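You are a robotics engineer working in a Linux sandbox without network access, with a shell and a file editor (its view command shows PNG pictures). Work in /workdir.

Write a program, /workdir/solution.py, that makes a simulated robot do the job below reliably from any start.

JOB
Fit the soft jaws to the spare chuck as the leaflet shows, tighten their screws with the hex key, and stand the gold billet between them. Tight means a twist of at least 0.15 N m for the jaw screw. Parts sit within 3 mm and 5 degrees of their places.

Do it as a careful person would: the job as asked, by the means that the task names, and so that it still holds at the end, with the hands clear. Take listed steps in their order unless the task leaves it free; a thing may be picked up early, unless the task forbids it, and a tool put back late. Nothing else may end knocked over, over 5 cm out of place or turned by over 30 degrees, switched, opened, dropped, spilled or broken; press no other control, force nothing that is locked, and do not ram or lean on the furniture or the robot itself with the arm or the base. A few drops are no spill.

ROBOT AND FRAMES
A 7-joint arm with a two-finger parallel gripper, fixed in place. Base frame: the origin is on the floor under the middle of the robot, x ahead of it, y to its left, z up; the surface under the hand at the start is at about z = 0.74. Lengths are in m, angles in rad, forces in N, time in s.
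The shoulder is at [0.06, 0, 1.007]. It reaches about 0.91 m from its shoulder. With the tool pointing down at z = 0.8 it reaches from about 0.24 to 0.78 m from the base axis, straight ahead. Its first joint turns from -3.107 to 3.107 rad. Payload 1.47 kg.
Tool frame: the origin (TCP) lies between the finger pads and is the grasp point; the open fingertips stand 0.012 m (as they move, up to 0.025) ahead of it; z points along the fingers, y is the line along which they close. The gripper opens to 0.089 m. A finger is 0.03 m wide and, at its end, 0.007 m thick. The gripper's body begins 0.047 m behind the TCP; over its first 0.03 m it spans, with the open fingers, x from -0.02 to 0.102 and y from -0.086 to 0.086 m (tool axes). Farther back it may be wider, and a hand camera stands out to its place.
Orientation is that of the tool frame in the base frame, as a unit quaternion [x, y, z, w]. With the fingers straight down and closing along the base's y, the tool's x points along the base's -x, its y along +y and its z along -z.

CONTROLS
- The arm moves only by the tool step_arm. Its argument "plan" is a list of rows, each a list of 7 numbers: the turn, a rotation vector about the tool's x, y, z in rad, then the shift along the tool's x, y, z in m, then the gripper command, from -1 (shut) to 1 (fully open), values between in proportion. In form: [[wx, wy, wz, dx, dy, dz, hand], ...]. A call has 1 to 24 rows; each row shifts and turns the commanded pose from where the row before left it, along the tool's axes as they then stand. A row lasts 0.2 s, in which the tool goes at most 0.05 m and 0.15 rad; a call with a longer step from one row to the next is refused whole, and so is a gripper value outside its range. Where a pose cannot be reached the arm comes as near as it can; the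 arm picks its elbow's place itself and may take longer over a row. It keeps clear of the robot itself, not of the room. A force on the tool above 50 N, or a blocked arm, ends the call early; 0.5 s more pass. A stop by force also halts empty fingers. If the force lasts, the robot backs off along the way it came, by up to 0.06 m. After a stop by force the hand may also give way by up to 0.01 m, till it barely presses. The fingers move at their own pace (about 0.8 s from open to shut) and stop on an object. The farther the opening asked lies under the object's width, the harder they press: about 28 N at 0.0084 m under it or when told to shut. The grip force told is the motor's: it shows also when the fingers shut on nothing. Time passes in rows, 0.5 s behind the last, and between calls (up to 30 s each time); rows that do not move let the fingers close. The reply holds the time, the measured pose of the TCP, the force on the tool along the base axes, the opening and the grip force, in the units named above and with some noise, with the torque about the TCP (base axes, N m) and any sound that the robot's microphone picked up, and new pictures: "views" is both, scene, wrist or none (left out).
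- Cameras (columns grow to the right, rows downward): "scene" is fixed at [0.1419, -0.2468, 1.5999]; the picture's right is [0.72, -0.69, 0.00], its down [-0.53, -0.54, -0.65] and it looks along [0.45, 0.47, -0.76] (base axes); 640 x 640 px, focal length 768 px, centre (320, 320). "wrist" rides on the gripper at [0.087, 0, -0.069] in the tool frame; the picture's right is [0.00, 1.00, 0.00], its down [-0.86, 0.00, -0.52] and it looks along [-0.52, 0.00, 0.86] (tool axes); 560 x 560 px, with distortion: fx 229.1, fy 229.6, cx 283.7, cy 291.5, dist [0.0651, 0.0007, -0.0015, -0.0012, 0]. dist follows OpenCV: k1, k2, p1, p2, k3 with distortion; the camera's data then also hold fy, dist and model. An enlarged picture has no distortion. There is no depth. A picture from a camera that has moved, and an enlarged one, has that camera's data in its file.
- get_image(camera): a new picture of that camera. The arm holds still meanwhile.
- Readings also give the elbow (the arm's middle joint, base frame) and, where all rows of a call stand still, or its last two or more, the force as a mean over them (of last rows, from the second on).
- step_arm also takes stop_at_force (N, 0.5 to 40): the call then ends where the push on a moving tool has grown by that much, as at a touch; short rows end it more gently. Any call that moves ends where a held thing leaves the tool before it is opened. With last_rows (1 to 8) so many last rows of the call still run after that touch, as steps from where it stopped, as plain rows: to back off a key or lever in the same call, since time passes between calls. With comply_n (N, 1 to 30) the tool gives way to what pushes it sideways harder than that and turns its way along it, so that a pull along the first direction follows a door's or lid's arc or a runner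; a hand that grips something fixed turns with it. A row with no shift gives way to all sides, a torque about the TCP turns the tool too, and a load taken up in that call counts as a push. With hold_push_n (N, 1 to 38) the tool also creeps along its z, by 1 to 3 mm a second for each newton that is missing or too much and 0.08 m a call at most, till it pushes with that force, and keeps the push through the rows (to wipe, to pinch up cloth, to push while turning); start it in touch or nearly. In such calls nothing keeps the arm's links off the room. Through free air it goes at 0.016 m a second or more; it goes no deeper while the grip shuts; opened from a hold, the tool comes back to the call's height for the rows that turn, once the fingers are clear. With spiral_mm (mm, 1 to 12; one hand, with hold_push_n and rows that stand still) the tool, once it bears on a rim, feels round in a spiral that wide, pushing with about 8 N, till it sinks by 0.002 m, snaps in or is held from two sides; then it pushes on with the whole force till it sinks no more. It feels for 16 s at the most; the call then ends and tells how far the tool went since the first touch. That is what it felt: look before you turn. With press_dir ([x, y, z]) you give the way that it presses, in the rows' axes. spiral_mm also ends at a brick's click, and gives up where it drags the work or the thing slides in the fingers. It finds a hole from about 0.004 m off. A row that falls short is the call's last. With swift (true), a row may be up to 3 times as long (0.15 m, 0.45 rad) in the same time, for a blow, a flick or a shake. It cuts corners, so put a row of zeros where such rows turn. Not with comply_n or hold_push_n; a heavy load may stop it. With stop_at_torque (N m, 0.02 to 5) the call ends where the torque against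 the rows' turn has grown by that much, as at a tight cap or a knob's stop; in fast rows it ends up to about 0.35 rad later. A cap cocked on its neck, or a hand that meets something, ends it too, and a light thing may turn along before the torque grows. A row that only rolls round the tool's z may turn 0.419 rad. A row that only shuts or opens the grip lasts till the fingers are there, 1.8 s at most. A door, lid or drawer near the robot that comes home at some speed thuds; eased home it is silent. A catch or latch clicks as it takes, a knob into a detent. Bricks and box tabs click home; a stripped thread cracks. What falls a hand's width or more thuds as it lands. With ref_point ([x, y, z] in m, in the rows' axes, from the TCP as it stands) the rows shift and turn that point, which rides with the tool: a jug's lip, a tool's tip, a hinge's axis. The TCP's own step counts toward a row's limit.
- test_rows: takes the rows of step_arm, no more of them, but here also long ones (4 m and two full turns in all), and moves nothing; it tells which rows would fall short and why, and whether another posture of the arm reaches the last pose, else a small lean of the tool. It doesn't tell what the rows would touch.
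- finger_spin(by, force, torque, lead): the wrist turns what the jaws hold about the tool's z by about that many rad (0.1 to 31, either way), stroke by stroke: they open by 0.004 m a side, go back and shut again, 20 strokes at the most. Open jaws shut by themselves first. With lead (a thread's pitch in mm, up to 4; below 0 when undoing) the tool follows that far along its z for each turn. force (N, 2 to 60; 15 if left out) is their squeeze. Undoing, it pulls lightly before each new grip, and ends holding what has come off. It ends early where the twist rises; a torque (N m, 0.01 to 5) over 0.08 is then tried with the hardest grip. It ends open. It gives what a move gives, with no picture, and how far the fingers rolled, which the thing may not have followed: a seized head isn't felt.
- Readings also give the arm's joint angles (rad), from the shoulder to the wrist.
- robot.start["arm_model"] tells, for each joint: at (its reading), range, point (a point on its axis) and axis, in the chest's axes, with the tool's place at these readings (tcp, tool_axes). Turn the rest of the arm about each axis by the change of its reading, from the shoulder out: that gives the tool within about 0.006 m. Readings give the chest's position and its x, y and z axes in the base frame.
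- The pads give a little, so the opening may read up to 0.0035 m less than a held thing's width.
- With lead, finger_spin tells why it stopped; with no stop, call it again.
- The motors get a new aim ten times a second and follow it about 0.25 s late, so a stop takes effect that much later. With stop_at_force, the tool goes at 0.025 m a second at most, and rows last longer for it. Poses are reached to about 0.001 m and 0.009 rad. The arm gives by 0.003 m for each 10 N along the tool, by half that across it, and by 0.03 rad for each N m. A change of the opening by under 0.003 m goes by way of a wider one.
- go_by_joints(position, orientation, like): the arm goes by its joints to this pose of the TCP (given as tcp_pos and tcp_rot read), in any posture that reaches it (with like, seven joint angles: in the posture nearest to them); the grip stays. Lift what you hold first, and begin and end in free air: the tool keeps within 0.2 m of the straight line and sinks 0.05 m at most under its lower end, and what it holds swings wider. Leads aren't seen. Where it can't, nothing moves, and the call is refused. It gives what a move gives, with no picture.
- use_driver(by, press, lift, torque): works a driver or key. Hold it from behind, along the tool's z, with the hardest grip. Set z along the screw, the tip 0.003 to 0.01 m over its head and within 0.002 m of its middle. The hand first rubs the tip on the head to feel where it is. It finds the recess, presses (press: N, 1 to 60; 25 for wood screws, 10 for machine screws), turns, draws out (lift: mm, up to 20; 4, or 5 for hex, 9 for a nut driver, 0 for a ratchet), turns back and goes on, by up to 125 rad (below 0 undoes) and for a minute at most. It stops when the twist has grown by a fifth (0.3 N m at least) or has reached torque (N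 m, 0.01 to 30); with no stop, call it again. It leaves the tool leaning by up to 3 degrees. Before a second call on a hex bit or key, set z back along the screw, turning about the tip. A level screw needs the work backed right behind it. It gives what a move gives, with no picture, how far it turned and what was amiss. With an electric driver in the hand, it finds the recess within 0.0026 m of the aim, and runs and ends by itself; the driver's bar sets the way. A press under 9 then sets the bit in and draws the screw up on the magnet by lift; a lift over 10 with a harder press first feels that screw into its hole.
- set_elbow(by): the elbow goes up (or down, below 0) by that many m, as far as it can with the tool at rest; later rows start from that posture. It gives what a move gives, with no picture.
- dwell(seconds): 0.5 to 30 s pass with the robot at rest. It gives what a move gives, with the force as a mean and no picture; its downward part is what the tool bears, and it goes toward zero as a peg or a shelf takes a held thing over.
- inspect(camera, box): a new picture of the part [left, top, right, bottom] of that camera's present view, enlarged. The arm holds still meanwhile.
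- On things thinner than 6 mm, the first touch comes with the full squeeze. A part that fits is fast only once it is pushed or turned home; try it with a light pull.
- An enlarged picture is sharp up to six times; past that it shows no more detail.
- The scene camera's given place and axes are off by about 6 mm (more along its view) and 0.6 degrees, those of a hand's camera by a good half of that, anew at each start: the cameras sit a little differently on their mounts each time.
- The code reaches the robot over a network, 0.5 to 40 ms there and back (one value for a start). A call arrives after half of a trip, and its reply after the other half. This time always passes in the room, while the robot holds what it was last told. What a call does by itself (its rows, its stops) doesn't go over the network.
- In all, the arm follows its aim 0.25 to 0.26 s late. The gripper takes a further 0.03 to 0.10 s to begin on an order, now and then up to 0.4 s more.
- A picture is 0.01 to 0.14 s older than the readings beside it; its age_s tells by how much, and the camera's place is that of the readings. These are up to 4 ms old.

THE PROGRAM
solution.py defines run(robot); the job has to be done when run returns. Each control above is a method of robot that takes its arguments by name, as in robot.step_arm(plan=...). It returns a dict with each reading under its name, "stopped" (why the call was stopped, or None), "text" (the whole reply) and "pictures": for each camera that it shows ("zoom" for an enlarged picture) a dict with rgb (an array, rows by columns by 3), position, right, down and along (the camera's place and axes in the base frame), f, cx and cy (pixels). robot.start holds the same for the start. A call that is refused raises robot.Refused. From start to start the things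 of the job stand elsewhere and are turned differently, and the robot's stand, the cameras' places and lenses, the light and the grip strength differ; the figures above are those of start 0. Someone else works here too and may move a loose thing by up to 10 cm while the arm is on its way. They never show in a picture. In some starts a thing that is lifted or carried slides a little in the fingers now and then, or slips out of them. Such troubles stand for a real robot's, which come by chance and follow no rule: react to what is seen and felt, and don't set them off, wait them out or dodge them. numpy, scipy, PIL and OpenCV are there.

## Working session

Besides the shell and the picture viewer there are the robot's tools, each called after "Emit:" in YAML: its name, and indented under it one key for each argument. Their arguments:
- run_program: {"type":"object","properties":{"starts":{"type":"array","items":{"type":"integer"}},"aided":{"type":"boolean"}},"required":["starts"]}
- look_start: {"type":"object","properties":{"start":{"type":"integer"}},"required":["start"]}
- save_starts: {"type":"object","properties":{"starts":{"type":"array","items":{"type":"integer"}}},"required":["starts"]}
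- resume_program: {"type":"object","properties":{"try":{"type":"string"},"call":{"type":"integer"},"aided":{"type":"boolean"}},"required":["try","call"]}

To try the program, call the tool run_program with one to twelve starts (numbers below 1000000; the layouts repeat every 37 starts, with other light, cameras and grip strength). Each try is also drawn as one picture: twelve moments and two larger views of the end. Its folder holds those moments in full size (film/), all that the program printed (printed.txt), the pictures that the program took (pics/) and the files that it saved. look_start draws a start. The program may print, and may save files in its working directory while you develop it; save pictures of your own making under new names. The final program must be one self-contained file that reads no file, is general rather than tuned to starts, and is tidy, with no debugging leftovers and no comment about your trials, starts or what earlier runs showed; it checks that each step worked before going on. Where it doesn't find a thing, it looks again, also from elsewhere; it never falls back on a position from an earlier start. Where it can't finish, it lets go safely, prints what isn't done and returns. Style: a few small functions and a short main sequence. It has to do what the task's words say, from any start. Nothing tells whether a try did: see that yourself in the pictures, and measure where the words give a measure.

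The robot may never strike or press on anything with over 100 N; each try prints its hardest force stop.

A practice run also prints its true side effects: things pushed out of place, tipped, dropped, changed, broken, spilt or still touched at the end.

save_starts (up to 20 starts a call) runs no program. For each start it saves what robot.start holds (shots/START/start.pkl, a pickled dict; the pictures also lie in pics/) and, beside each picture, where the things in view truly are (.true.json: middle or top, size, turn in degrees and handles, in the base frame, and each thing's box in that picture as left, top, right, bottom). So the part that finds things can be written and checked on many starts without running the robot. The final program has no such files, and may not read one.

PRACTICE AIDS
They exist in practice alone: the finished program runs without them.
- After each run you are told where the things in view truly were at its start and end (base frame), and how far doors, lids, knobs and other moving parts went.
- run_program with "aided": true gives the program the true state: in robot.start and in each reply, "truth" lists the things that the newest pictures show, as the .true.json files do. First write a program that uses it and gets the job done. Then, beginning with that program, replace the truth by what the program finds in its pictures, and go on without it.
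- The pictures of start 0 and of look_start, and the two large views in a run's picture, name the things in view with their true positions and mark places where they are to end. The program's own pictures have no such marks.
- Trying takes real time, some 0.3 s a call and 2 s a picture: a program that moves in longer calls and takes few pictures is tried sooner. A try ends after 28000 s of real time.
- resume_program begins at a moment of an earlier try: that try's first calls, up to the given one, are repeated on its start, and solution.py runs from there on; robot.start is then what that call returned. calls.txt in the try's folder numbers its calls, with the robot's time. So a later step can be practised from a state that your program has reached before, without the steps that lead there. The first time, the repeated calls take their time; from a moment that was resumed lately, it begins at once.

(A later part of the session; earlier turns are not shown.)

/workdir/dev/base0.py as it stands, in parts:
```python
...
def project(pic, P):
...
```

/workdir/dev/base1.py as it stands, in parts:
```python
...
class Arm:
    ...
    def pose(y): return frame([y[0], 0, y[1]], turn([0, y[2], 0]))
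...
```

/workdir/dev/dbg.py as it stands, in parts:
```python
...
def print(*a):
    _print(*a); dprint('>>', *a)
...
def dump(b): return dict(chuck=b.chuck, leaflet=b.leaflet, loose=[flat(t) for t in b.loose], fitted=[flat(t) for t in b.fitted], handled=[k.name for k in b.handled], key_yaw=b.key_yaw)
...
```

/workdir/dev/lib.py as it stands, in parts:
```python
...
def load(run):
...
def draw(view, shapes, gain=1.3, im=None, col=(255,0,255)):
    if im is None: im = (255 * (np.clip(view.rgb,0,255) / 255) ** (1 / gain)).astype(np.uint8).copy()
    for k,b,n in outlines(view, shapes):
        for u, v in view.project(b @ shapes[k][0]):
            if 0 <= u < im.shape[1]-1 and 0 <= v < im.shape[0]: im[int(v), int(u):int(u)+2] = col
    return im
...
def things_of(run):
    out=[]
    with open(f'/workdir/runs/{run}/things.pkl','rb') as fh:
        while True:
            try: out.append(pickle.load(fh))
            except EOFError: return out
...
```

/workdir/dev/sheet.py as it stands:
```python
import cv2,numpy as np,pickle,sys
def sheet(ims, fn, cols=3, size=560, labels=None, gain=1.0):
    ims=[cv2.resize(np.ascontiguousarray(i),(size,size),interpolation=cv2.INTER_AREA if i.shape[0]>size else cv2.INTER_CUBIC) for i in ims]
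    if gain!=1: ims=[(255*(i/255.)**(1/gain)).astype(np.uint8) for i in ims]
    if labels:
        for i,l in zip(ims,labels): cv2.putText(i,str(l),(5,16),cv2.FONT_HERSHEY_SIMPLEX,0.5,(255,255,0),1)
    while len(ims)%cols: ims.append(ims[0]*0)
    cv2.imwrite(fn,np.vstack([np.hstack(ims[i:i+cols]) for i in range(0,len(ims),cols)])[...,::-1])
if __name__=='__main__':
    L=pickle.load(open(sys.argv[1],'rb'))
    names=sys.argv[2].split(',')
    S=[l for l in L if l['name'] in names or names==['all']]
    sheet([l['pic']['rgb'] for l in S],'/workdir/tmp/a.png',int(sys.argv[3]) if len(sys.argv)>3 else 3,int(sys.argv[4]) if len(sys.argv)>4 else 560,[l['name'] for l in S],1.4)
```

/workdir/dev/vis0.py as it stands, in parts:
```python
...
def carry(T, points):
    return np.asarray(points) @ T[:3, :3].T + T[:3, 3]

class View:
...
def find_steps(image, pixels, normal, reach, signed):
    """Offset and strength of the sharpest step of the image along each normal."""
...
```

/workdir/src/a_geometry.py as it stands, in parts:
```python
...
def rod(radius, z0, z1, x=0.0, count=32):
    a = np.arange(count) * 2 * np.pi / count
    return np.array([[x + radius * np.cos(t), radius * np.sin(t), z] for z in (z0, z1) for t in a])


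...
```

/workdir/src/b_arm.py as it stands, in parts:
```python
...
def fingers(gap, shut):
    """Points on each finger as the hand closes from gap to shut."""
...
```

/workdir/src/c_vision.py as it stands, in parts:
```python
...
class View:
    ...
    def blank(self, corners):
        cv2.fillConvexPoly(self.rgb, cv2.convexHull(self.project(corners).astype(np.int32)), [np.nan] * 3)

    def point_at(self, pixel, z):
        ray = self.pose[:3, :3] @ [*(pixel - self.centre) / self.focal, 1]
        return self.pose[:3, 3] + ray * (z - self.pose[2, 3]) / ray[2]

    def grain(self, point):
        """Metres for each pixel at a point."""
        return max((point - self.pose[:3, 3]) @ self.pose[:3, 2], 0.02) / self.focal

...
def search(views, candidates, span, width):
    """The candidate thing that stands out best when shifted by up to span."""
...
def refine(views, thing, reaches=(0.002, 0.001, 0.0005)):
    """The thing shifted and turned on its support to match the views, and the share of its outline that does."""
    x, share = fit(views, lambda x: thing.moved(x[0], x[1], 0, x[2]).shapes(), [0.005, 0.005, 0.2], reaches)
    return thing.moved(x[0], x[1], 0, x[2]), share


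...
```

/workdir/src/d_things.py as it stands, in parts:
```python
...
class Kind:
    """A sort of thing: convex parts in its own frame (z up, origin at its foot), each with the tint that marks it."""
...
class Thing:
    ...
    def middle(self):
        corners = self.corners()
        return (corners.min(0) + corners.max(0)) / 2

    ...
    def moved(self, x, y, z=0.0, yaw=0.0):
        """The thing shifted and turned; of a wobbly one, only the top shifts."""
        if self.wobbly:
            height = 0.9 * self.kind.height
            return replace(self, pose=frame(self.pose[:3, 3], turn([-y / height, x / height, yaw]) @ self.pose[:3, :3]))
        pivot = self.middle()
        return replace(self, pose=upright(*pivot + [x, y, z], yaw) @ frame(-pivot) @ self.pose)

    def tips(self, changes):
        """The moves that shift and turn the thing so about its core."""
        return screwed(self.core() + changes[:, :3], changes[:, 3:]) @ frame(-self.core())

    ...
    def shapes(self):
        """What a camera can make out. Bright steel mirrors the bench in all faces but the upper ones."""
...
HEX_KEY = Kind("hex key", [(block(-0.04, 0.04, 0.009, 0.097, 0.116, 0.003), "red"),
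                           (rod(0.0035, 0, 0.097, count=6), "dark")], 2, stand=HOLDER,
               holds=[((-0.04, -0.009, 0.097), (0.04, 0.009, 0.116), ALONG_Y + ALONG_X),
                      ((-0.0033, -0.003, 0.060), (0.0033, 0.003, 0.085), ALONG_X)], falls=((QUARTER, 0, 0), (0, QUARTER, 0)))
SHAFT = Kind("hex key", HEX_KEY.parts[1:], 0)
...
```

View /workdir/tmp/a.png

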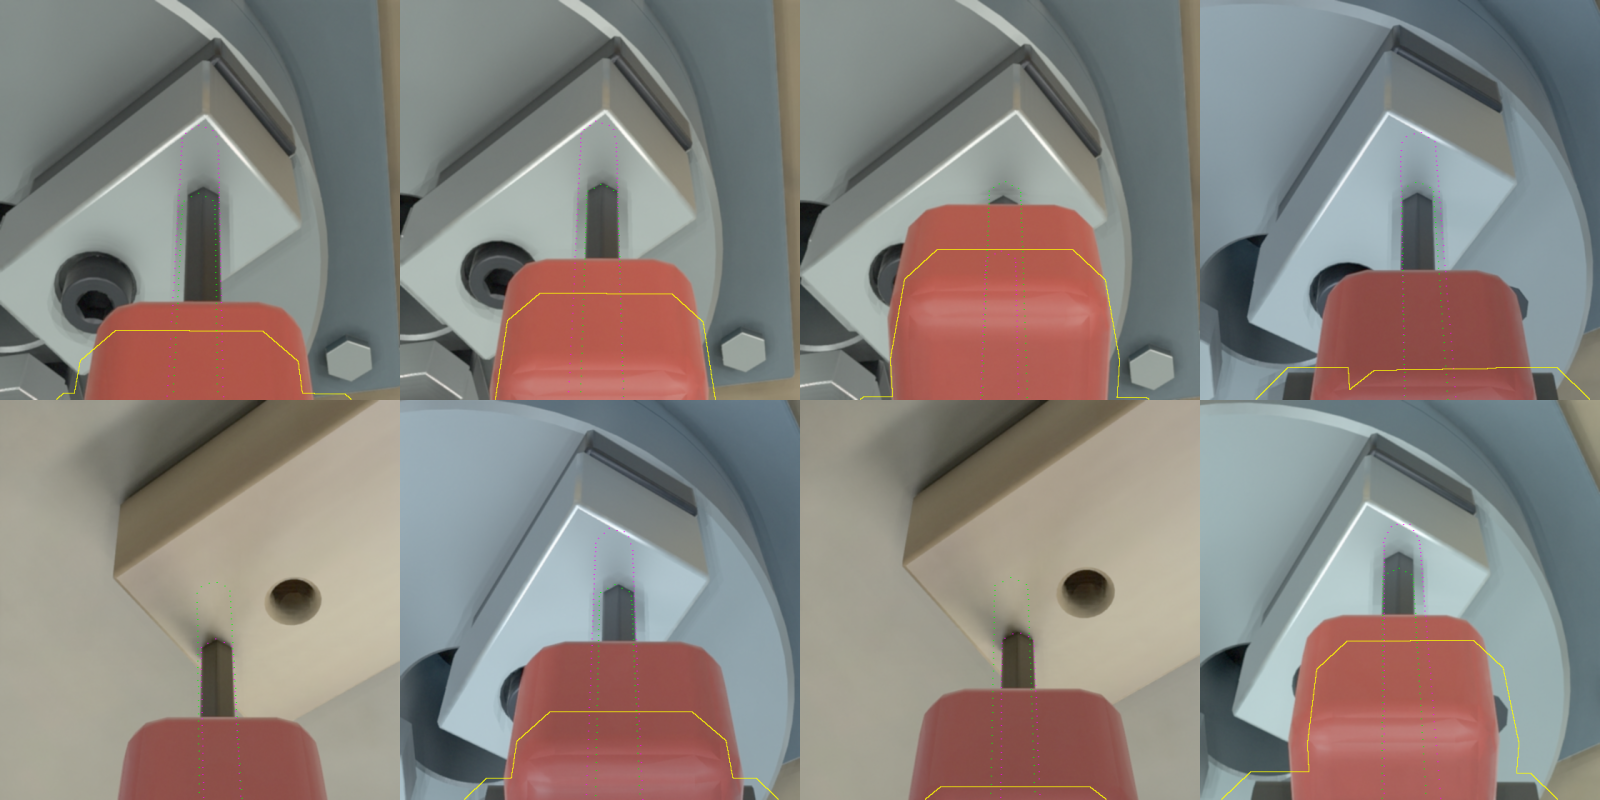

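```bash
cd /workdir/dev; cat > /tmp/collect.py <<'EOF'
import sys; sys.path.insert(0,'/workdir/dev')
from lib import *
import os
out=[]
for r in sorted(os.listdir('/workdir/runs')):
    if r<'028' or not all(os.path.exists(f'/workdir/runs/{r}/{f}.pkl') for f in ('log','things')): continue
    T=[t for t in things_of(r) if t[2]=='shaft']
    if not T: continue
    L=load(r)
    for what,i,k,p0,sunk,p1,M,P in T:
        tr=[t for t in L[i]['truth'] or [] if t['name'].startswith('red')]
        pic=dict(L[i]['pic']); pic['png']=cv2.imencode('.png',pic.pop('rgb'))[1]
        out.append((r,L[i]['n'],pic,M,P,L[i]['gap'],p0,p1,tr[0] if tr else None))
pickle.dump(out,open('/tmp/tips.pkl','wb')); print(len(out), out[0][-1])
EOF
python3 /tmp/collect.py
cat > ttip2.py <<'EOF'
from lib import *
D=pickle.load(open('/tmp/tips.pkl','rb')); lens=[float(a) for a in sys.argv[1:]]; R=[]; ims=[]
for r,n,pic,M,P,g,p0,p1,tr in D:
    pic=dict(pic); pic['rgb']=cv2.imdecode(pic['png'],1); v=View(pic,M)
    for c in fingers(g,g): v.blank(carry(P,c))
    v.blank(carry(p0,HEX_KEY.parts[0][0])); along=np.cross(P[:3,1],[0,0,1]); row=[]; F=[]
    for ln in lens:
        s=Thing(Kind('t',[(rod(0.0035,0,ln,count=6),'dark')],0),p0)
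        f=search([v],[s.moved(*along*x) for x in np.arange(-0.014,0.0141,0.001)],0.001,0.001); f,sh=refine([v],f); F.append(f)
        row+=[(f.pose-p0)[:3,3]@along*1000,sh]
    old=(p1-p0)[:3,3]@along*1000; R.append([old]+row)
    if np.ptp([old]+row[::2])>1.5 or min(row[1::2])<0.3:
        print(len(ims),r,n,np.round([old]+row,2)); raw=View(pic,M); im=draw(raw,F[0].shapes(),1.8); ims.append(draw(raw,F[-1].shapes(),im=im,col=(0,255,0))[100:460,100:460])
R=np.array(R); print(len(R),np.percentile(R[:,2::2],[0,1,5,50],axis=0)); sheet(ims[:30],'../tmp/a.png',6,260)
EOF
time python3 ttip2.py 0.010 0.018 0.03
```

```text
369 {'name': 'red-handled hex key', 'centre': [0.618, -0.259, 0.826], 'size': [0.08, 0.018, 0.116], 'yaw': -60.0, 'tilt': 0, 'foot_top_z': [0.768, 0.884]}
0 029_start11 456 [ 0.33 13.07  0.65 10.82  0.76  7.4   0.58]
1 029_start11 490 [ 0.95  9.7   0.73  5.18  0.82 -1.86  0.91]
2 029_start11 514 [-0.75  7.56  0.78  2.99  0.81 -3.65  0.94]
3 029_start11 538 [-0.13  6.16  0.75 -0.12  0.84 -3.14  0.79]
4 029_start11 562 [ 0.26  6.59  0.8   0.27  0.85 -2.72  0.83]
5 029_start11 578 [ 0.26  6.76  0.77  0.34  0.86 -4.37  0.77]
6 029_start11 590 [ 0.97  6.5   0.8   1.02  0.91 -4.61  0.77]
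7 029_start11 614 [ 0.59  5.55  0.78  0.59  0.92 -5.6   0.74]
8 029_start11 638 [-0.06  4.56  0.8   0.04  0.92 -6.46  0.72]
9 029_start11 662 [ 0.06  4.61  0.81  0.2   0.94 -6.34  0.74]
10 029_start11 676 [-0.18  4.45  0.8  -0.18  0.94 -6.59  0.71]
11 029_start11 700 [-2.13  4.57  0.79  0.69  0.92 -6.12  0.7 ]
12 029_start11 714 [ 2.45  6.68  0.75  2.42  0.92 -4.53  0.72]
13 029_start11 734 [-3.02  2.64  0.73 -0.12  0.8  -7.89  0.64]
14 029_start11 758 [ 2.42  2.89  0.82  2.87  0.79 -5.39  0.65]
15 029_start11 776 [-0.06  2.88  0.77 -0.09  0.8  -7.96  0.67]
16 029_start11 800 [ 0.34  3.06  0.79  0.33  0.79 -7.86  0.65]
17 029_start11 824 [ -0.85  -0.88   0.84  -3.65   0.75 -12.12   0.56]
18 029_start11 838 [-0.56 -3.6   0.77 -8.48  0.53 -0.56  0.58]
19 029_start11 847 [-0.3  -3.42  0.76 -0.3   0.54 -0.3   0.55]
20 029_start11 883 [-0.08  8.03  0.81  3.69  0.82 -2.9   0.92]
21 029_start11 896 [ 0.    7.94  0.77  3.36  0.85 -2.89  0.88]
22 029_start11 916 [ 0.11  8.15  0.77  3.74  0.81 -2.72  0.94]
23 029_start11 940 [ 0.07  7.99  0.77  3.32  0.82 -2.82  0.88]
24 029_start11 954 [ 0.71  7.99  0.8   3.53  0.8  -2.28  0.87]
25 029_start11 969 [-0.16  6.7   0.77  2.65  0.79 -3.04  0.86]
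26 029_start11 983 [ 0.51  5.58  0.83  0.56  0.92 -5.74  0.66]
27 029_start11 996 [ 0.21  5.47  0.79  0.39  0.92 -5.63  0.74]
28 029_start11 1062 [  0.7  -14.93   0.81 -15.47   0.85   0.76   0.77]
29 029_start37 381 [2.09 2.15 0.85 2.14 0.85 4.8  0.89]
30 029_start37 399 [-1.63 -1.45  0.82  9.33  0.8  -1.42  0.89]
31 029_start37 421 [ 0.46  0.51  0.83 10.79  0.79  0.55  0.88]
32 029_start37 445 [ 0.16  0.2   0.85 10.26  0.8   0.23  0.87]
33 029_start37 464 [ 0.2   0.22  0.84 10.43  0.79  0.22  0.88]
34 029_start37 477 [ 0.63  0.75  0.82 10.62  0.76  2.6   0.88]
35 029_start37 501 [-0.72 -0.64  0.81  8.79  0.83  1.17  0.86]
36 029_start37 518 [0.37 0.33 0.84 9.86 0.8  2.12 0.83]
37 029_start37 533 [-3.   14.44  0.63  9.35  0.75  1.34  0.85]
38 029_start37 545 [ 3.13  3.11  0.86 12.45  0.87  3.15  0.91]
39 029_start37 563 [-2.55 14.63  0.53  9.76  0.81  1.13  0.86]
40 029_start37 587 [ 2.35  2.44  0.81 11.99  0.83  2.48  0.91]
41 029_start37 609 [-2.64  0.21  0.84  9.69  0.8   1.84  0.85]
42 029_start37 639 [ 0.13 15.42  0.49  9.73  0.81  1.69  0.86]
43 029_start37 652 [-0.41 -0.42  0.82  8.87  0.82  0.54  0.83]
44 029_start37 665 [-0.2  14.56  0.64  8.88  0.81  0.06  0.9 ]
45 029_start37 675 [0.05 0.1  0.85 9.5  0.83 0.22 0.9 ]
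46 029_start37 693 [0.02 0.08 0.83 9.28 0.77 0.3  0.93]
47 029_start37 717 [-1.13 -1.19  0.85  7.63  0.81 -0.88  0.95]
48 029_start37 729 [-2.66  0.1   0.83  8.86  0.79  0.27  0.93]
49 029_start37 752 [-1.8   2.75  0.81 12.12  0.84  2.76  0.95]
50 029_start37 776 [ 1.43  4.19  0.82 12.96  0.81  4.18  0.95]
51 029_start37 789 [ 0.23  2.78  0.8  11.6   0.8   2.82  0.94]
52 029_start37 802 [ 1.67  1.58  0.84 10.58  0.83  1.65  0.95]
53 029_start37 827 [-2.77 15.14  0.46  9.18  0.79  0.15  0.94]
54 029_start54 647 [ 0.45 14.25  0.71  9.08  0.86  0.54  0.89]
55 029_start54 669 [ 0.   13.35  0.71  8.44  0.83  0.09  0.89]
56 029_start54 699 [ 0.32 13.62  0.66  0.33  0.84  0.39  0.93]
57 029_start54 713 [-0.5  11.94  0.7   7.14  0.85 -0.44  0.94]
58 029_start54 730 [0.57 0.6  0.83 7.97 0.82 0.57 0.96]
59 029_start54 744 [-2.97 11.59  0.72  6.83  0.82 -0.51  0.96]
60 029_start54 763 [ 2.38 14.99  0.7   9.72  0.81  2.23  0.97]
61 029_start54 775 [ 0.1  12.56  0.66  7.44  0.82 -0.01  0.96]
62 029_start54 787 [-0.31 -0.33  0.83  6.81  0.84 -0.33  0.96]
63 029_start54 799 [-2.94 11.97  0.73  6.87  0.83 -0.32  0.97]
64 029_start54 813 [-1.12  1.82  0.86 10.45  0.85  1.81  0.95]
65 029_start54 827 [-0.99  1.56  0.82 11.61  0.84  2.72  0.86]
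66 029_start54 846 [ 1.44 14.51  0.73  9.4   0.83  1.47  0.96]
67 029_start54 858 [-1.7  13.56  0.75  8.29  0.85  0.99  0.96]
68 029_start54 882 [ 1.85  1.97  0.82 10.48  0.83  2.18  0.93]
69 029_start54 894 [-1.79 13.7   0.76  8.48  0.84  0.82  0.93]
70 029_start54 914 [ 0.94 12.04  0.8   7.06  0.81  0.44  0.85]
71 029_start54 932 [ 1.7  10.45  0.76  6.14  0.85 -1.15  0.95]
72 029_start54 956 [-2.18  7.81  0.8   3.24  0.81 -2.74  0.89]
73 029_start54 980 [-1.19 10.12  0.8   5.26  0.82 -1.39  0.94]
74 029_start54 1004 [ 0.47 11.79  0.74  6.49  0.84  0.39  0.88]
75 029_start54 1028 [-2.31 10.56  0.79  6.02  0.84 -0.92  0.82]
76 029_start54 1042 [-0.68 13.25  0.84  8.22  0.83  1.22  0.71]
77 029_start54 1055 [-0.71 14.43  0.76  9.28  0.85  1.67  0.9 ]
78 029_start54 1075 [-1.9  14.76  0.75  9.42  0.83  1.32  0.86]
79 029_start54 1112 [-5.16 15.27  0.61 10.05  0.78  2.06  0.89]
80 029_start54 1130 [0.93 0.94 0.84 0.96 0.87 6.42 0.87]
81 029_start54 1147 [ 0.18  0.12  0.83 14.71  0.76  6.04  0.89]
82 030_start5 109 [ 1.23  2.65  0.75 -7.44  0.6   2.76  0.76]
83 030_start5 263 [0.13 5.01 0.77 5.05 0.66 5.37 0.58]
84 030_start5 283 [10.6  14.33  0.76 14.41  0.75 -9.16  0.8 ]
85 036_start41 355 [ 2.36  2.13  0.82 12.07  0.81  2.15  0.9 ]
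86 036_start41 378 [-2.83  0.04  0.84 10.19  0.82  2.39  0.87]
87 036_start41 402 [ 0.21  2.96  0.81 13.3   0.82  4.99  0.84]
88 036_start41 426 [ 2.05  2.09  0.82 11.8   0.8   3.59  0.85]
89 036_start41 440 [-2.89  0.01  0.81 10.19  0.82  2.54  0.85]
90 036_start41 459 [ 2.29  2.34  0.82 12.03  0.81  3.36  0.84]
91 036_start41 472 [-0.65 14.7   0.71  9.38  0.84  1.53  0.85]
92 036_start41 496 [0.23 0.32 0.82 9.98 0.83 0.33 0.88]
93 036_start41 520 [ 0.29  0.34  0.81 10.07  0.83  1.84  0.84]
94 036_start41 535 [-0.12 14.7   0.68  9.3   0.82  1.34  0.88]
95 036_start41 559 [-2.56  0.15  0.81  9.58  0.8   0.16  0.88]
96 036_start41 582 [-0.1   2.79  0.81 12.35  0.86  2.87  0.92]
97 036_start41 595 [ 2.36  2.32  0.81 12.06  0.8   3.07  0.9 ]
98 036_start41 608 [-3.88 14.59  0.66  8.82  0.83  1.18  0.86]
99 036_start41 627 [ 0.53  3.11  0.82 13.23  0.81  3.13  0.87]
100 036_start41 640 [-5.26  1.58  0.82 12.22  0.84  1.71  0.9 ]
101 036_start41 679 [-1.81  6.9   0.78  1.    0.83 -5.3   0.71]
102 036_start41 701 [ 2.9   8.86  0.76  2.98  0.84 -3.88  0.65]
103 036_start41 713 [-2.65  6.28  0.78  0.11  0.83 -5.71  0.72]
104 036_start41 735 [ 2.75  9.22  0.79  2.86  0.86 -3.1   0.79]
105 036_start41 757 [-0.46  5.79  0.74 -0.38  0.85 -3.39  0.8 ]
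106 036_start41 779 [ 0.43  6.53  0.78  0.43  0.86 -4.68  0.79]
107 036_start41 803 [-2.76  6.68  0.72  0.01  0.85 -4.81  0.58]
108 036_start41 827 [-0.51  2.35  0.82  3.63  0.8  -3.45  0.79]
109 036_start41 847 [ 0.34  9.44  0.83  3.21  0.83 -2.88  0.77]
110 036_start41 861 [ 2.19  8.98  0.82  2.24  0.84 -3.93  0.7 ]
111 036_start41 876 [ 0.58  0.64  0.84  0.66  0.84 -2.35  0.73]
112 036_start46 416 [-1.13  1.7   0.81  1.72  0.86  1.7   1.  ]
113 036_start46 454 [-1.78  0.9   0.82  0.89  0.87  0.86  0.98]
114 036_start46 593 [-0.03  0.02  0.83 -0.02  0.84 -2.85  0.95]
115 036_start46 706 [-0.57  5.23  0.8  -0.45  0.83 -5.22  0.83]
116 036_start46 729 [-0.    5.18  0.78  0.23  0.92 -6.11  0.68]
117 036_start46 753 [-0.69 -0.67  0.85 -0.85  0.96 -7.73  0.63]
118 036_start46 780 [-1.37  1.6   0.81 -0.47  0.85 -1.37  0.94]
119 036_start46 796 [3.29 3.31 0.81 0.62 0.92 3.23 0.95]
120 036_start46 820 [-3.53 -0.42  0.87 -3.52  0.96 -0.5   0.92]
121 036_start46 829 [-0.32 -0.23  0.79 -2.42  0.87 -0.27  0.95]
122 036_start46 882 [-1.72 -1.75  0.79 -1.76  0.84 -4.69  0.98]
123 036_start46 952 [-1.94  1.01  0.89  1.02  1.    1.02  0.97]
124 036_start48 335 [0.06 7.07 0.64 5.31 0.55 2.63 0.76]
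125 036_start48 407 [-0.19 14.99  0.5   9.7   0.82  2.17  0.85]
126 036_start48 431 [0.48 0.48 0.81 9.97 0.82 2.53 0.84]
127 036_start48 487 [-0.74 14.23  0.69  8.83  0.82  1.2   0.85]
128 036_start48 511 [ 0.47 14.04  0.74  9.    0.84  0.65  0.93]
129 036_start48 529 [ 1.36 13.94  0.74  8.58  0.85  1.44  0.94]
130 036_start48 551 [ 0.03 12.59  0.67  7.34  0.85 -0.03  0.95]
131 036_start48 568 [ 1.26 11.93  0.77  6.92  0.83  1.13  0.84]
132 036_start48 586 [ 1.47 11.61  0.79  6.62  0.84  1.23  0.86]
133 036_start48 610 [ 1.48  9.71  0.74  5.07  0.86 -1.66  0.91]
134 036_start48 625 [ 0.46  8.17  0.76  3.49  0.8  -2.66  0.85]
135 036_start48 641 [-0.95  6.04  0.75  1.74  0.82 -4.25  0.82]
136 036_start48 664 [ 1.12  7.66  0.77  1.14  0.85 -3.31  0.66]
137 036_start48 688 [ 0.85  6.52  0.78  1.86  0.8  -4.35  0.63]
138 036_start48 702 [-0.51  2.19  0.83  1.72  0.83 -5.67  0.6 ]
139 036_start48 726 [-0.28  5.67  0.74  1.87  0.87 -5.27  0.63]
140 036_start48 750 [ 2.23  2.4   0.81  2.05  0.92 -5.08  0.62]
141 036_start48 856 [-1.15 -1.13  0.82  8.68  0.83  1.52  0.88]
142 036_start48 893 [-0.1  14.77  0.52  9.35  0.83  1.86  0.85]
143 036_start48 907 [-0.42 14.07  0.48  9.05  0.8   0.92  0.86]
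144 036_start48 960 [-0.52  6.31  0.64 -0.76  0.82 -0.71  0.75]
145 036_start52 373 [-0.54 11.68  0.73  6.37  0.86 -0.49  0.93]
146 036_start52 396 [-1.12 10.49  0.72  5.47  0.86 -1.19  0.92]
147 036_start52 419 [-0.02 11.93  0.71  6.47  0.85 -0.05  0.91]
148 036_start52 443 [-0.62 11.07  0.6   5.81  0.84 -0.6   0.88]
149 036_start52 456 [-3.01 11.21  0.69  5.75  0.83 -0.22  0.86]
150 036_start52 476 [-0.42 13.75  0.74  7.64  0.83 -0.31  0.95]
151 036_start52 493 [-0.19 13.76  0.75  8.08  0.83 -0.    0.91]
152 036_start52 517 [ 2.05 14.3   0.74  8.64  0.81  0.85  0.93]
153 036_start52 541 [-0.46  9.49  0.78  5.56  0.88 -3.25  0.66]
154 036_start52 565 [ 3.66 10.56  0.76  6.29  0.88 -2.42  0.63]
155 036_start52 589 [-2.31  6.98  0.81  2.39  0.91 -5.25  0.66]
156 036_start52 603 [ 3.99  8.3   0.79  3.86  0.91 -4.36  0.69]
157 036_start52 615 [-2.83  4.35  0.77 -0.19  0.95 -7.92  0.63]
158 036_start52 630 [ 2.46  7.23  0.77  2.44  0.95 -4.98  0.72]
159 036_start52 648 [-3.2   4.58  0.74 -0.57  0.95 -7.23  0.7 ]
160 036_start52 663 [-1.49  6.26  0.78  1.36  0.95 -6.98  0.62]
161 036_start52 686 [-0.28  7.2   0.77  2.6   0.91 -6.09  0.64]
162 036_start52 711 [-0.66  6.68  0.78  2.12  0.91 -6.59  0.64]
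163 036_start52 730 [-10.56   7.55   0.79   2.42   0.96  -5.95   0.71]
164 036_start52 786 [-0.45 -0.45  0.8  -3.2   0.95 -9.73  0.58]
165 036_start52 811 [-11.55  -0.01   0.91  -2.88   0.79 -10.8    0.6 ]
166 036_start52 820 [11.7  11.69  0.93  6.15  0.7  11.68  0.49]
167 036_start52 850 [-2.   11.46  0.68  6.14  0.83 -1.84  0.91]
168 036_start52 871 [ 0.16 13.22  0.67  8.2   0.83  0.29  0.96]
169 036_start52 896 [ 0.42 12.7   0.71  7.68  0.87  0.5   0.96]
170 036_start52 918 [ 0.28 12.86  0.56  7.47  0.8   0.36  0.96]
171 036_start52 936 [ 0.   12.64  0.49  7.31  0.82  0.05  0.97]
172 036_start52 957 [-0.34 11.96  0.47  6.74  0.8  -0.27  0.97]
173 036_start52 977 [-1.87 13.02  0.66  7.8   0.82  0.64  0.95]
174 036_start52 1001 [ 1.06 13.81  0.47  8.11  0.81  1.21  0.94]
175 036_start52 1017 [-0.97 11.63  0.71  6.51  0.84 -0.77  0.96]
176 036_start52 1029 [ 0.24 12.4   0.48  7.2   0.84  0.23  0.94]
177 036_start52 1052 [-0.1  12.19  0.47  6.33  0.84 -0.22  0.95]
178 036_start57 376 [-0.53  9.17  0.78 -0.51  0.84 -0.56  0.84]
179 036_start57 393 [ 0.49 10.01  0.77  4.99  0.8  -1.76  0.93]
180 036_start57 407 [ 0.28  9.88  0.72  4.92  0.8  -2.15  0.89]
181 036_start57 431 [-2.93 -0.2   0.84  4.57  0.81 -0.28  0.84]
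182 036_start57 455 [ 3.02 12.69  0.78  7.51  0.83  0.46  0.96]
183 036_start57 471 [-2.86 -0.04  0.81  3.02  0.8  -2.96  0.92]
184 036_start57 495 [ 0.1  10.56  0.74  2.88  0.87  0.02  0.84]
185 036_start57 518 [ 2.42 10.22  0.83  5.74  0.83 -0.47  0.87]
186 036_start57 542 [-1.1   6.5   0.78  1.75  0.83 -3.96  0.9 ]
187 036_start57 563 [-0.64  4.68  0.77 -0.51  0.85 -6.45  0.72]
188 036_start57 583 [-2.76  5.43  0.74  0.31  0.89 -5.31  0.79]
189 036_start57 607 [ 2.69  8.4   0.77  2.87  0.89 -3.24  0.77]
190 036_start57 626 [-3.03  5.3   0.76 -0.13  0.84 -5.64  0.8 ]
191 036_start57 651 [ 2.77  8.49  0.74  2.93  0.89 -3.16  0.75]
192 036_start57 672 [ 0.28  0.38  0.81  0.55  0.83 -5.39  0.69]
193 036_start57 685 [-0.09 -0.01  0.81  0.15  0.86 -6.01  0.68]
194 036_start57 709 [ 0.44  0.42  0.82  0.61  0.85 -5.42  0.67]
195 036_start57 722 [-0.63 -0.38  0.8  -0.33  0.94 -6.28  0.74]
196 036_start57 746 [ 0.31  4.66  0.76  0.31  0.92 -6.4   0.69]
197 036_start57 759 [-0.78  3.66  0.77 -0.7   0.92 -6.57  0.74]
198 036_start57 780 [ -3.26  -0.41   0.9   -3.42   0.79 -11.09   0.52]
199 036_start57 793 [ 2.28  2.35  0.95 -0.79  0.84 -8.44  0.53]
200 036_start57 817 [ -4.03  -1.03   0.9   -4.07   0.9  -11.01   0.55]
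201 036_start57 830 [ 2.79  2.78  0.92 -0.26  0.78 -8.3   0.53]
202 036_start57 839 [ 1.06  1.03  0.95 -2.76  0.73  1.07  0.81]
203 036_start57 880 [-3.35 10.22  0.69  5.65  0.82 -2.3   0.85]
204 036_start57 894 [12.92  8.35  0.66 12.88  0.72 12.88  0.67]
205 036_start60 326 [1.66 1.7  0.83 6.07 0.82 1.67 0.98]
206 036_start60 360 [-0.37  8.89  0.71  4.31  0.82 -1.96  0.88]
207 036_start60 378 [-0.09  9.13  0.73  4.48  0.85 -2.57  0.93]
208 036_start60 402 [-2.03  0.86  0.83  0.83  0.84  0.8   1.  ]
209 036_start60 416 [ 2.57  2.65  0.8   7.22  0.84 -0.19  0.94]
210 036_start60 452 [-2.74  0.17  0.82  0.14  0.87  0.12  0.98]
211 036_start60 468 [ 2.46 11.7   0.78  6.59  0.84 -0.32  0.93]
212 036_start60 666 [-0.8   8.09  0.78  3.45  0.86 -3.54  0.94]
213 036_start60 680 [-0.58  8.19  0.77  3.36  0.84 -3.35  0.92]
214 036_start60 704 [ 0.03  8.5   0.75  3.89  0.82 -2.87  0.92]
215 036_start60 717 [-1.43  6.77  0.72  2.39  0.84 -4.24  0.9 ]
216 036_start60 730 [ 0.41  8.93  0.77  4.    0.85 -2.65  0.86]
217 036_start60 745 [-0.69  7.78  0.78  3.    0.81 -3.79  0.81]
218 036_start62 477 [ 1.   12.3   0.66  6.98  0.82  1.03  0.91]
219 036_start62 498 [-0.78 10.23  0.73  5.41  0.82 -0.73  0.91]
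220 036_start62 514 [-2.26 11.08  0.7   6.27  0.83  0.29  0.87]
221 036_start62 528 [ 2.64 13.66  0.68  8.45  0.83  2.61  0.84]
222 036_start62 552 [-2.94 10.55  0.66  5.82  0.79 -0.3   0.88]
223 036_start62 571 [ 2.31 13.59  0.69  7.89  0.83  2.23  0.84]
224 036_start62 588 [-1.48  6.57  0.76  1.65  0.83 -4.26  0.9 ]
225 036_start62 613 [-2.12  8.    0.76  3.48  0.81 -2.39  0.87]
226 036_start62 635 [-0.62 10.43  0.78  5.61  0.83 -0.73  0.87]
227 036_start62 648 [-0.39 10.66  0.79  5.65  0.82 -0.6   0.86]
228 036_start62 673 [-0.38 10.65  0.79  5.76  0.83 -0.59  0.86]
229 036_start62 694 [ 0.3  11.35  0.78  6.24  0.82  0.05  0.86]
230 036_start62 712 [-0.4  11.14  0.81  5.77  0.82 -0.56  0.86]
231 036_start62 731 [-0.53  9.3   0.8   2.22  0.86 -2.88  0.83]
232 036_start62 751 [ 0.46  3.43  0.8   0.49  0.92 -6.6   0.6 ]
233 036_start62 776 [-0.09  2.81  0.85 -2.5   0.75 -8.98  0.46]
234 036_start62 793 [ 1.7   4.24  0.9  -0.81  0.77 -7.42  0.47]
235 036_start62 817 [-1.26  1.53  0.98 -1.44  0.82 -1.41  0.69]
236 036_start62 842 [-0.61  1.96  0.95 -2.27  0.72 -9.11  0.48]
237 036_start62 867 [ -0.82  -0.98   0.89  -5.8    0.61 -11.81   0.37]
238 036_start62 876 [2.93 0.04 0.9  2.9  0.49 2.9  0.5 ]
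239 036_start62 915 [-1.61 10.94  0.5   5.88  0.83 -1.5   0.96]
240 036_start62 940 [-0.39 11.69  0.49  6.46  0.83 -0.48  0.95]
241 036_start62 959 [-0.06  8.44  0.78  3.19  0.81 -2.84  0.91]
242 036_start62 984 [ 0.17  7.91  0.8   3.39  0.8  -2.39  0.86]
243 036_start62 997 [ 0.04  7.34  0.76  2.93  0.84 -2.89  0.86]
244 036_start62 1015 [ 0.23  7.42  0.77  2.82  0.81 -2.6   0.84]
245 036_start62 1035 [-2.97  3.56  0.71 -0.21  0.88 -7.32  0.67]
246 036_start62 1054 [2.82 7.17 0.72 3.01 0.91 2.86 0.82]
247 036_start65 501 [ 1.24  9.99  0.77  5.19  0.79 -1.55  0.92]
248 036_start65 514 [ 0.46  7.85  0.78  3.64  0.81 -2.46  0.9 ]
249 036_start65 533 [0.78 7.84 0.82 3.65 0.81 0.92 0.98]
250 036_start65 546 [-1.01  4.24  0.79 -0.96  0.85 -6.48  0.7 ]
251 036_start65 570 [-0.07  5.09  0.77  0.16  0.85 -5.08  0.75]
252 036_start65 592 [ 0.67  5.05  0.79  0.82  0.93 -6.1   0.63]
253 036_start65 604 [ 0.13  4.05  0.78  0.15  0.92 -6.76  0.63]
254 036_start65 626 [ 1.35  1.52  0.8   1.49  0.8  -7.02  0.56]
255 036_start65 650 [-1.92 -1.89  0.9  -4.85  0.9  -1.89  0.95]
256 036_start65 675 [ 0.68  0.68  0.88 -2.26  0.74  0.71  0.89]
257 036_start65 695 [  0.4    0.34   0.82  -2.41   0.81 -10.89   0.47]
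258 036_start65 719 [-1.06 -1.07  0.87 -4.08  0.75 -1.03  0.94]
259 036_start65 734 [-1.14 -1.17  0.85 -4.13  0.79 -1.13  0.92]
260 036_start65 758 [-0.21 -0.25  0.77 -5.28  0.67 -0.2   0.79]
261 036_start65 773 [ 1.08 -1.57  0.93 -5.24  0.6   1.12  0.8 ]
262 036_start65 796 [-2.12 -2.01  0.9  -6.05  0.58  0.82  0.79]
263 036_start65 813 [ 3.88 -1.98  0.59  3.88  0.75  3.88  0.62]
264 036_start65 860 [ 2.14 10.97  0.75  6.44  0.79 -0.53  0.91]
265 036_start65 873 [ 0.64  9.01  0.81  4.34  0.82 -2.15  0.91]
266 036_start65 889 [-0.11  8.04  0.78  3.19  0.84 -2.89  0.88]
267 036_start65 904 [1.52 8.18 0.75 1.78 0.86 1.77 0.96]
268 036_start65 928 [-0.95  3.79  0.79 -0.8   0.91 -6.96  0.65]
269 036_start65 950 [ 0.83  5.06  0.78  0.85  0.94 -5.97  0.63]
270 036_start65 963 [-0.44 -0.37  0.78 -3.22  0.92 -0.4   0.85]
271 036_start65 981 [ -1.51  -1.52   0.93  -4.41   0.76 -11.73   0.58]
272 036_start65 995 [-9.56 -0.94  0.77 -3.56  0.83 -3.47  0.78]
273 036_start65 1019 [ 6.2   8.31  0.78  3.5   0.91 -4.32  0.56]
274 036_start65 1044 [-0.08  0.01  0.88 -3.01  0.88 -0.09  0.73]
275 036_start67 392 [-1.61 11.72  0.71  6.84  0.85  0.89  0.88]
276 036_start67 416 [-0.79 14.67  0.49  9.12  0.83  1.89  0.95]
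277 036_start67 429 [ 2.21 15.34  0.66  9.68  0.82  2.26  0.95]
278 036_start67 446 [-0.02 12.6   0.44  7.35  0.85  0.01  0.95]
279 036_start67 470 [-13.62  11.12   0.66   5.92   0.84  -1.32   0.96]
280 036_start67 478 [12.35 12.38  0.86 12.38  0.89  6.05  0.77]
281 036_start67 502 [-0.22 12.35  0.65  7.1   0.87 -0.17  0.96]
282 036_start67 516 [-3.05 11.96  0.72  6.7   0.81 -0.39  0.97]
283 036_start67 537 [ 2.32 14.84  0.5   9.34  0.85  2.3   0.94]
284 036_start67 560 [-2.36 12.92  0.61  7.61  0.84  1.    0.93]
285 036_start67 577 [ 3.46 15.53  0.7   9.7   0.83  3.43  0.87]
286 036_start67 599 [0.01 9.78 0.73 5.18 0.84 0.01 0.84]
287 036_start67 620 [-1.34  8.62  0.81  3.66  0.84 -2.57  0.87]
288 036_start67 644 [-2.59  9.57  0.7   4.67  0.83 -0.12  0.83]
289 036_start67 668 [ 1.65  9.07  0.77  4.34  0.83 -1.18  0.85]
290 036_start67 681 [-3.01  7.12  0.75  2.91  0.83 -3.13  0.84]
291 036_start67 698 [ 0.36  7.68  0.8   3.06  0.94 -4.4   0.69]
292 036_start67 712 [ 1.25  6.61  0.77  1.33  0.94 -5.01  0.74]
293 036_start67 728 [ 0.57  5.39  0.78  0.58  0.94 -5.96  0.74]
294 036_start67 752 [-13.11   4.86   0.79  -0.18   0.94  -6.4    0.76]
295 036_start67 786 [  0.22   0.2    0.91  -2.55   0.82 -10.87   0.53]
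296 036_start67 801 [  1.8   -2.69   0.67  -7.03   0.51 -13.46   0.46]
297 036_start67 825 [15.14 -6.27  0.31 14.14  0.   13.91  0.  ]
298 036_start67 871 [-2.96  9.66  0.48  4.8   0.83 -2.74  0.92]
299 036_start67 885 [ 0.68  8.31  0.77  3.74  0.85 -2.25  0.9 ]
300 036_start67 898 [ 2.66  2.85  0.95 -0.15  0.86  2.82  0.84]
301 036_start67 915 [-0.54 -0.54  0.93 -3.46  0.88 -3.34  0.8 ]
302 036_start67 939 [-2.81  0.04  0.93 -2.89  0.86 -9.87  0.33]
303 036_start67 963 [ 2.76  2.85  0.93 -0.07  0.8  -8.36  0.49]
304 036_start67 981 [ 0.3   0.28  0.77 -5.23  0.56  0.31  0.73]
369 [[0.31 0.   0.  ]
 [0.47 0.54 0.46]
 [0.57 0.75 0.56]
 [0.79 0.84 0.87]]
real	0m33.563s
user	0m32.144s
sys	0m1.085s
```

View /workdir/tmp/a.png

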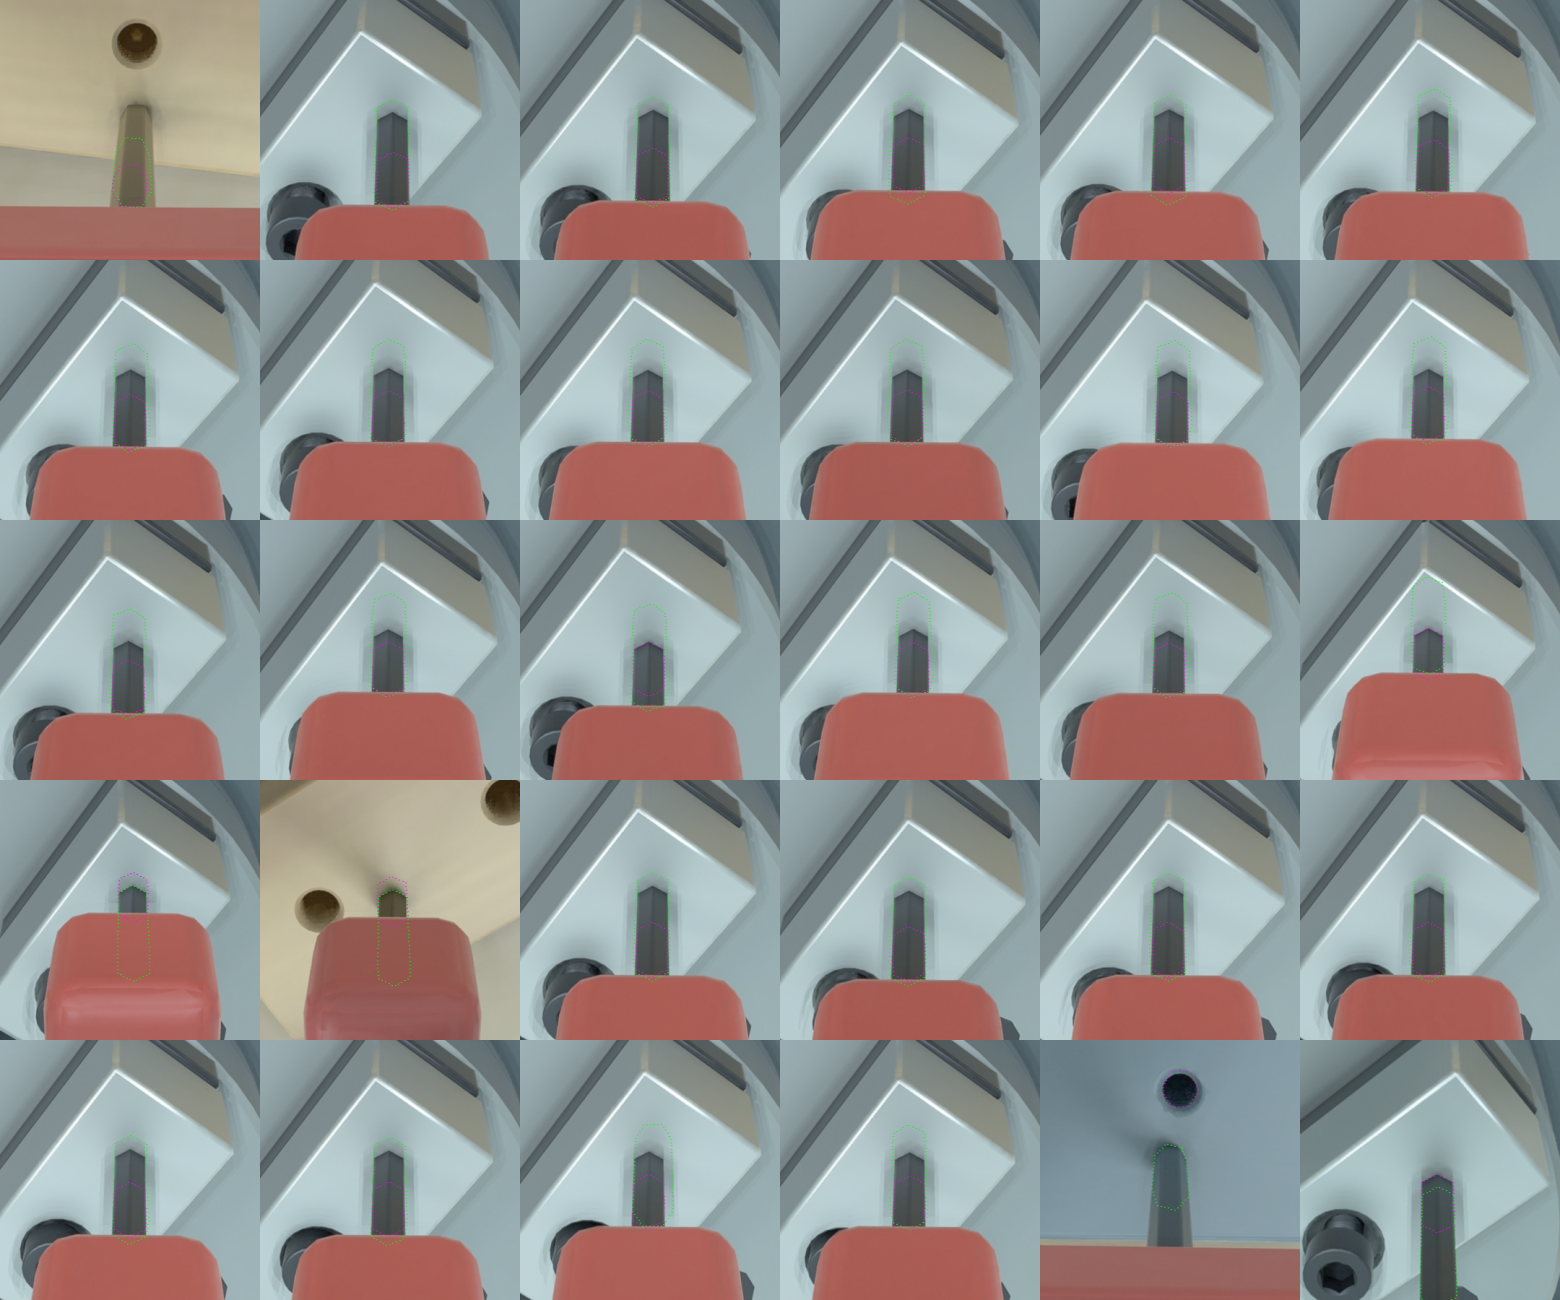

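```bash
cd /workdir/dev; cat > ttip2.py <<'EOF'
from lib import *
D=pickle.load(open('/tmp/tips.pkl','rb')); R=[]; ims=[]
for r,n,pic,M,P,g,p0,p1,tr in D:
    pic=dict(pic); pic['rgb']=cv2.imdecode(pic['png'],1); view=View(pic,M)
    for c in fingers(g,g): view.blank(carry(P,c))
    view.blank(carry(p0,HEX_KEY.parts[0][0])); along=np.cross(P[:3,1],[0,0,1]); shaft=Thing(SHAFT,p0)
    foot=p0[:3,3]; away=view.project(foot)-view.project(shaft.middle()); away/=norm(away)
    end=view.project(foot)+away*0.003/view.grain(foot)
    (o,),(st,)=find_steps(view,'dark',end[None],away[None],0.014/view.grain(foot))
    g0=shaft.moved(*view.point_at(end+o*away,foot[2])-view.point_at(end,foot[2]))
    f,sh=refine([view],g0,(0.0012,0.0005))
    old,new,rough=[(p-p0)[:3,3]@along*1000 for p in (p1,f.pose,g0.pose)]
    raw=View(pic,M); im=draw(raw,Thing(SHAFT,p1).shapes(),1.8); im=draw(raw,f.shapes(),im=im,col=(0,255,0)); c=np.clip(view.project(f.pose[:3,3]).astype(int),110,450)
    R.append((old,new,rough,st,sh,r,n,im[c[1]-110:c[1]+110,c[0]-110:c[0]+110]))
A=np.array([x[:5] for x in R]); d=np.abs(A[:,0]-A[:,1])
print(len(A),'disagree',(d>1).sum(),(d>4).sum(),'rms change old/new',np.median(np.abs(A[:,0])),np.median(np.abs(A[:,1])),'strength',np.percentile(A[:,3],[0,1,5,50]).round(3),'refine step',np.percentile(np.abs(A[:,1]-A[:,2]),[50,99,100]))
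pick=list(dict.fromkeys([*np.argsort(-d)[:14],*np.argsort(A[:,3])[:8],*np.flatnonzero((d>1)&(d<4))[::8]]))[:28]
for k in pick[:22]: print(R[k][5:7],A[k].round(2))
sheet([R[k][7] for k in pick],'../tmp/a.png',7,220)
EOF
python3 ttip2.py
```

```text
369 disagree 100 13 rms change old/new 0.7864428824929987 0.7206996001677453 strength [0.03 0.12 0.16 0.24] refine step [0.12 1.07 2.15]
('030_start5', 283) [ 10.6  -12.16 -12.     0.03   0.58]
('029_start11', 1062) [  0.7  -13.62 -13.99   0.5    0.51]
('036_start52', 730) [-10.56   2.45   2.44   0.28   0.52]
('036_start67', 752) [-13.11  -0.31  -0.33   0.23   0.53]
('036_start67', 470) [-13.62  -1.47  -1.01   0.2    0.72]
('036_start67', 825) [15.14  3.04  2.94  0.24  0.1 ]
('036_start52', 811) [-11.55  -0.14   0.13   0.24   0.4 ]
('036_start41', 640) [-5.26  1.2   1.78  0.2   0.72]
('036_start52', 541) [-0.46  5.7   5.62  0.28  0.49]
('036_start65', 995) [-9.56 -3.48 -3.52  0.22  0.52]
('030_start5', 263) [0.13 5.29 5.18 0.15 0.82]
('036_start52', 589) [-2.31  2.49  2.62  0.25  0.52]
('029_start37', 752) [-1.8   2.68  2.67  0.28  0.73]
('036_start67', 560) [-2.36  0.93  1.04  0.21  0.67]
('030_start5', 109) [1.23 2.83 3.08 0.1  0.78]
('032_start16', 137) [0.73 0.72 1.12 0.1  0.89]
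('036_start57', 894) [12.92 12.82 12.27  0.11  0.25]
('036_start48', 960) [-0.52 -0.51 -0.86  0.12  0.93]
('036_start52', 820) [11.7  11.65 12.32  0.12  0.36]
('036_start60', 785) [ 0.59  0.57 -0.04  0.13  0.97]
('036_start48', 335) [0.06 0.02 0.11 0.13 0.95]
('029_start11', 700) [-2.13  0.73  0.6   0.35  0.53]
```

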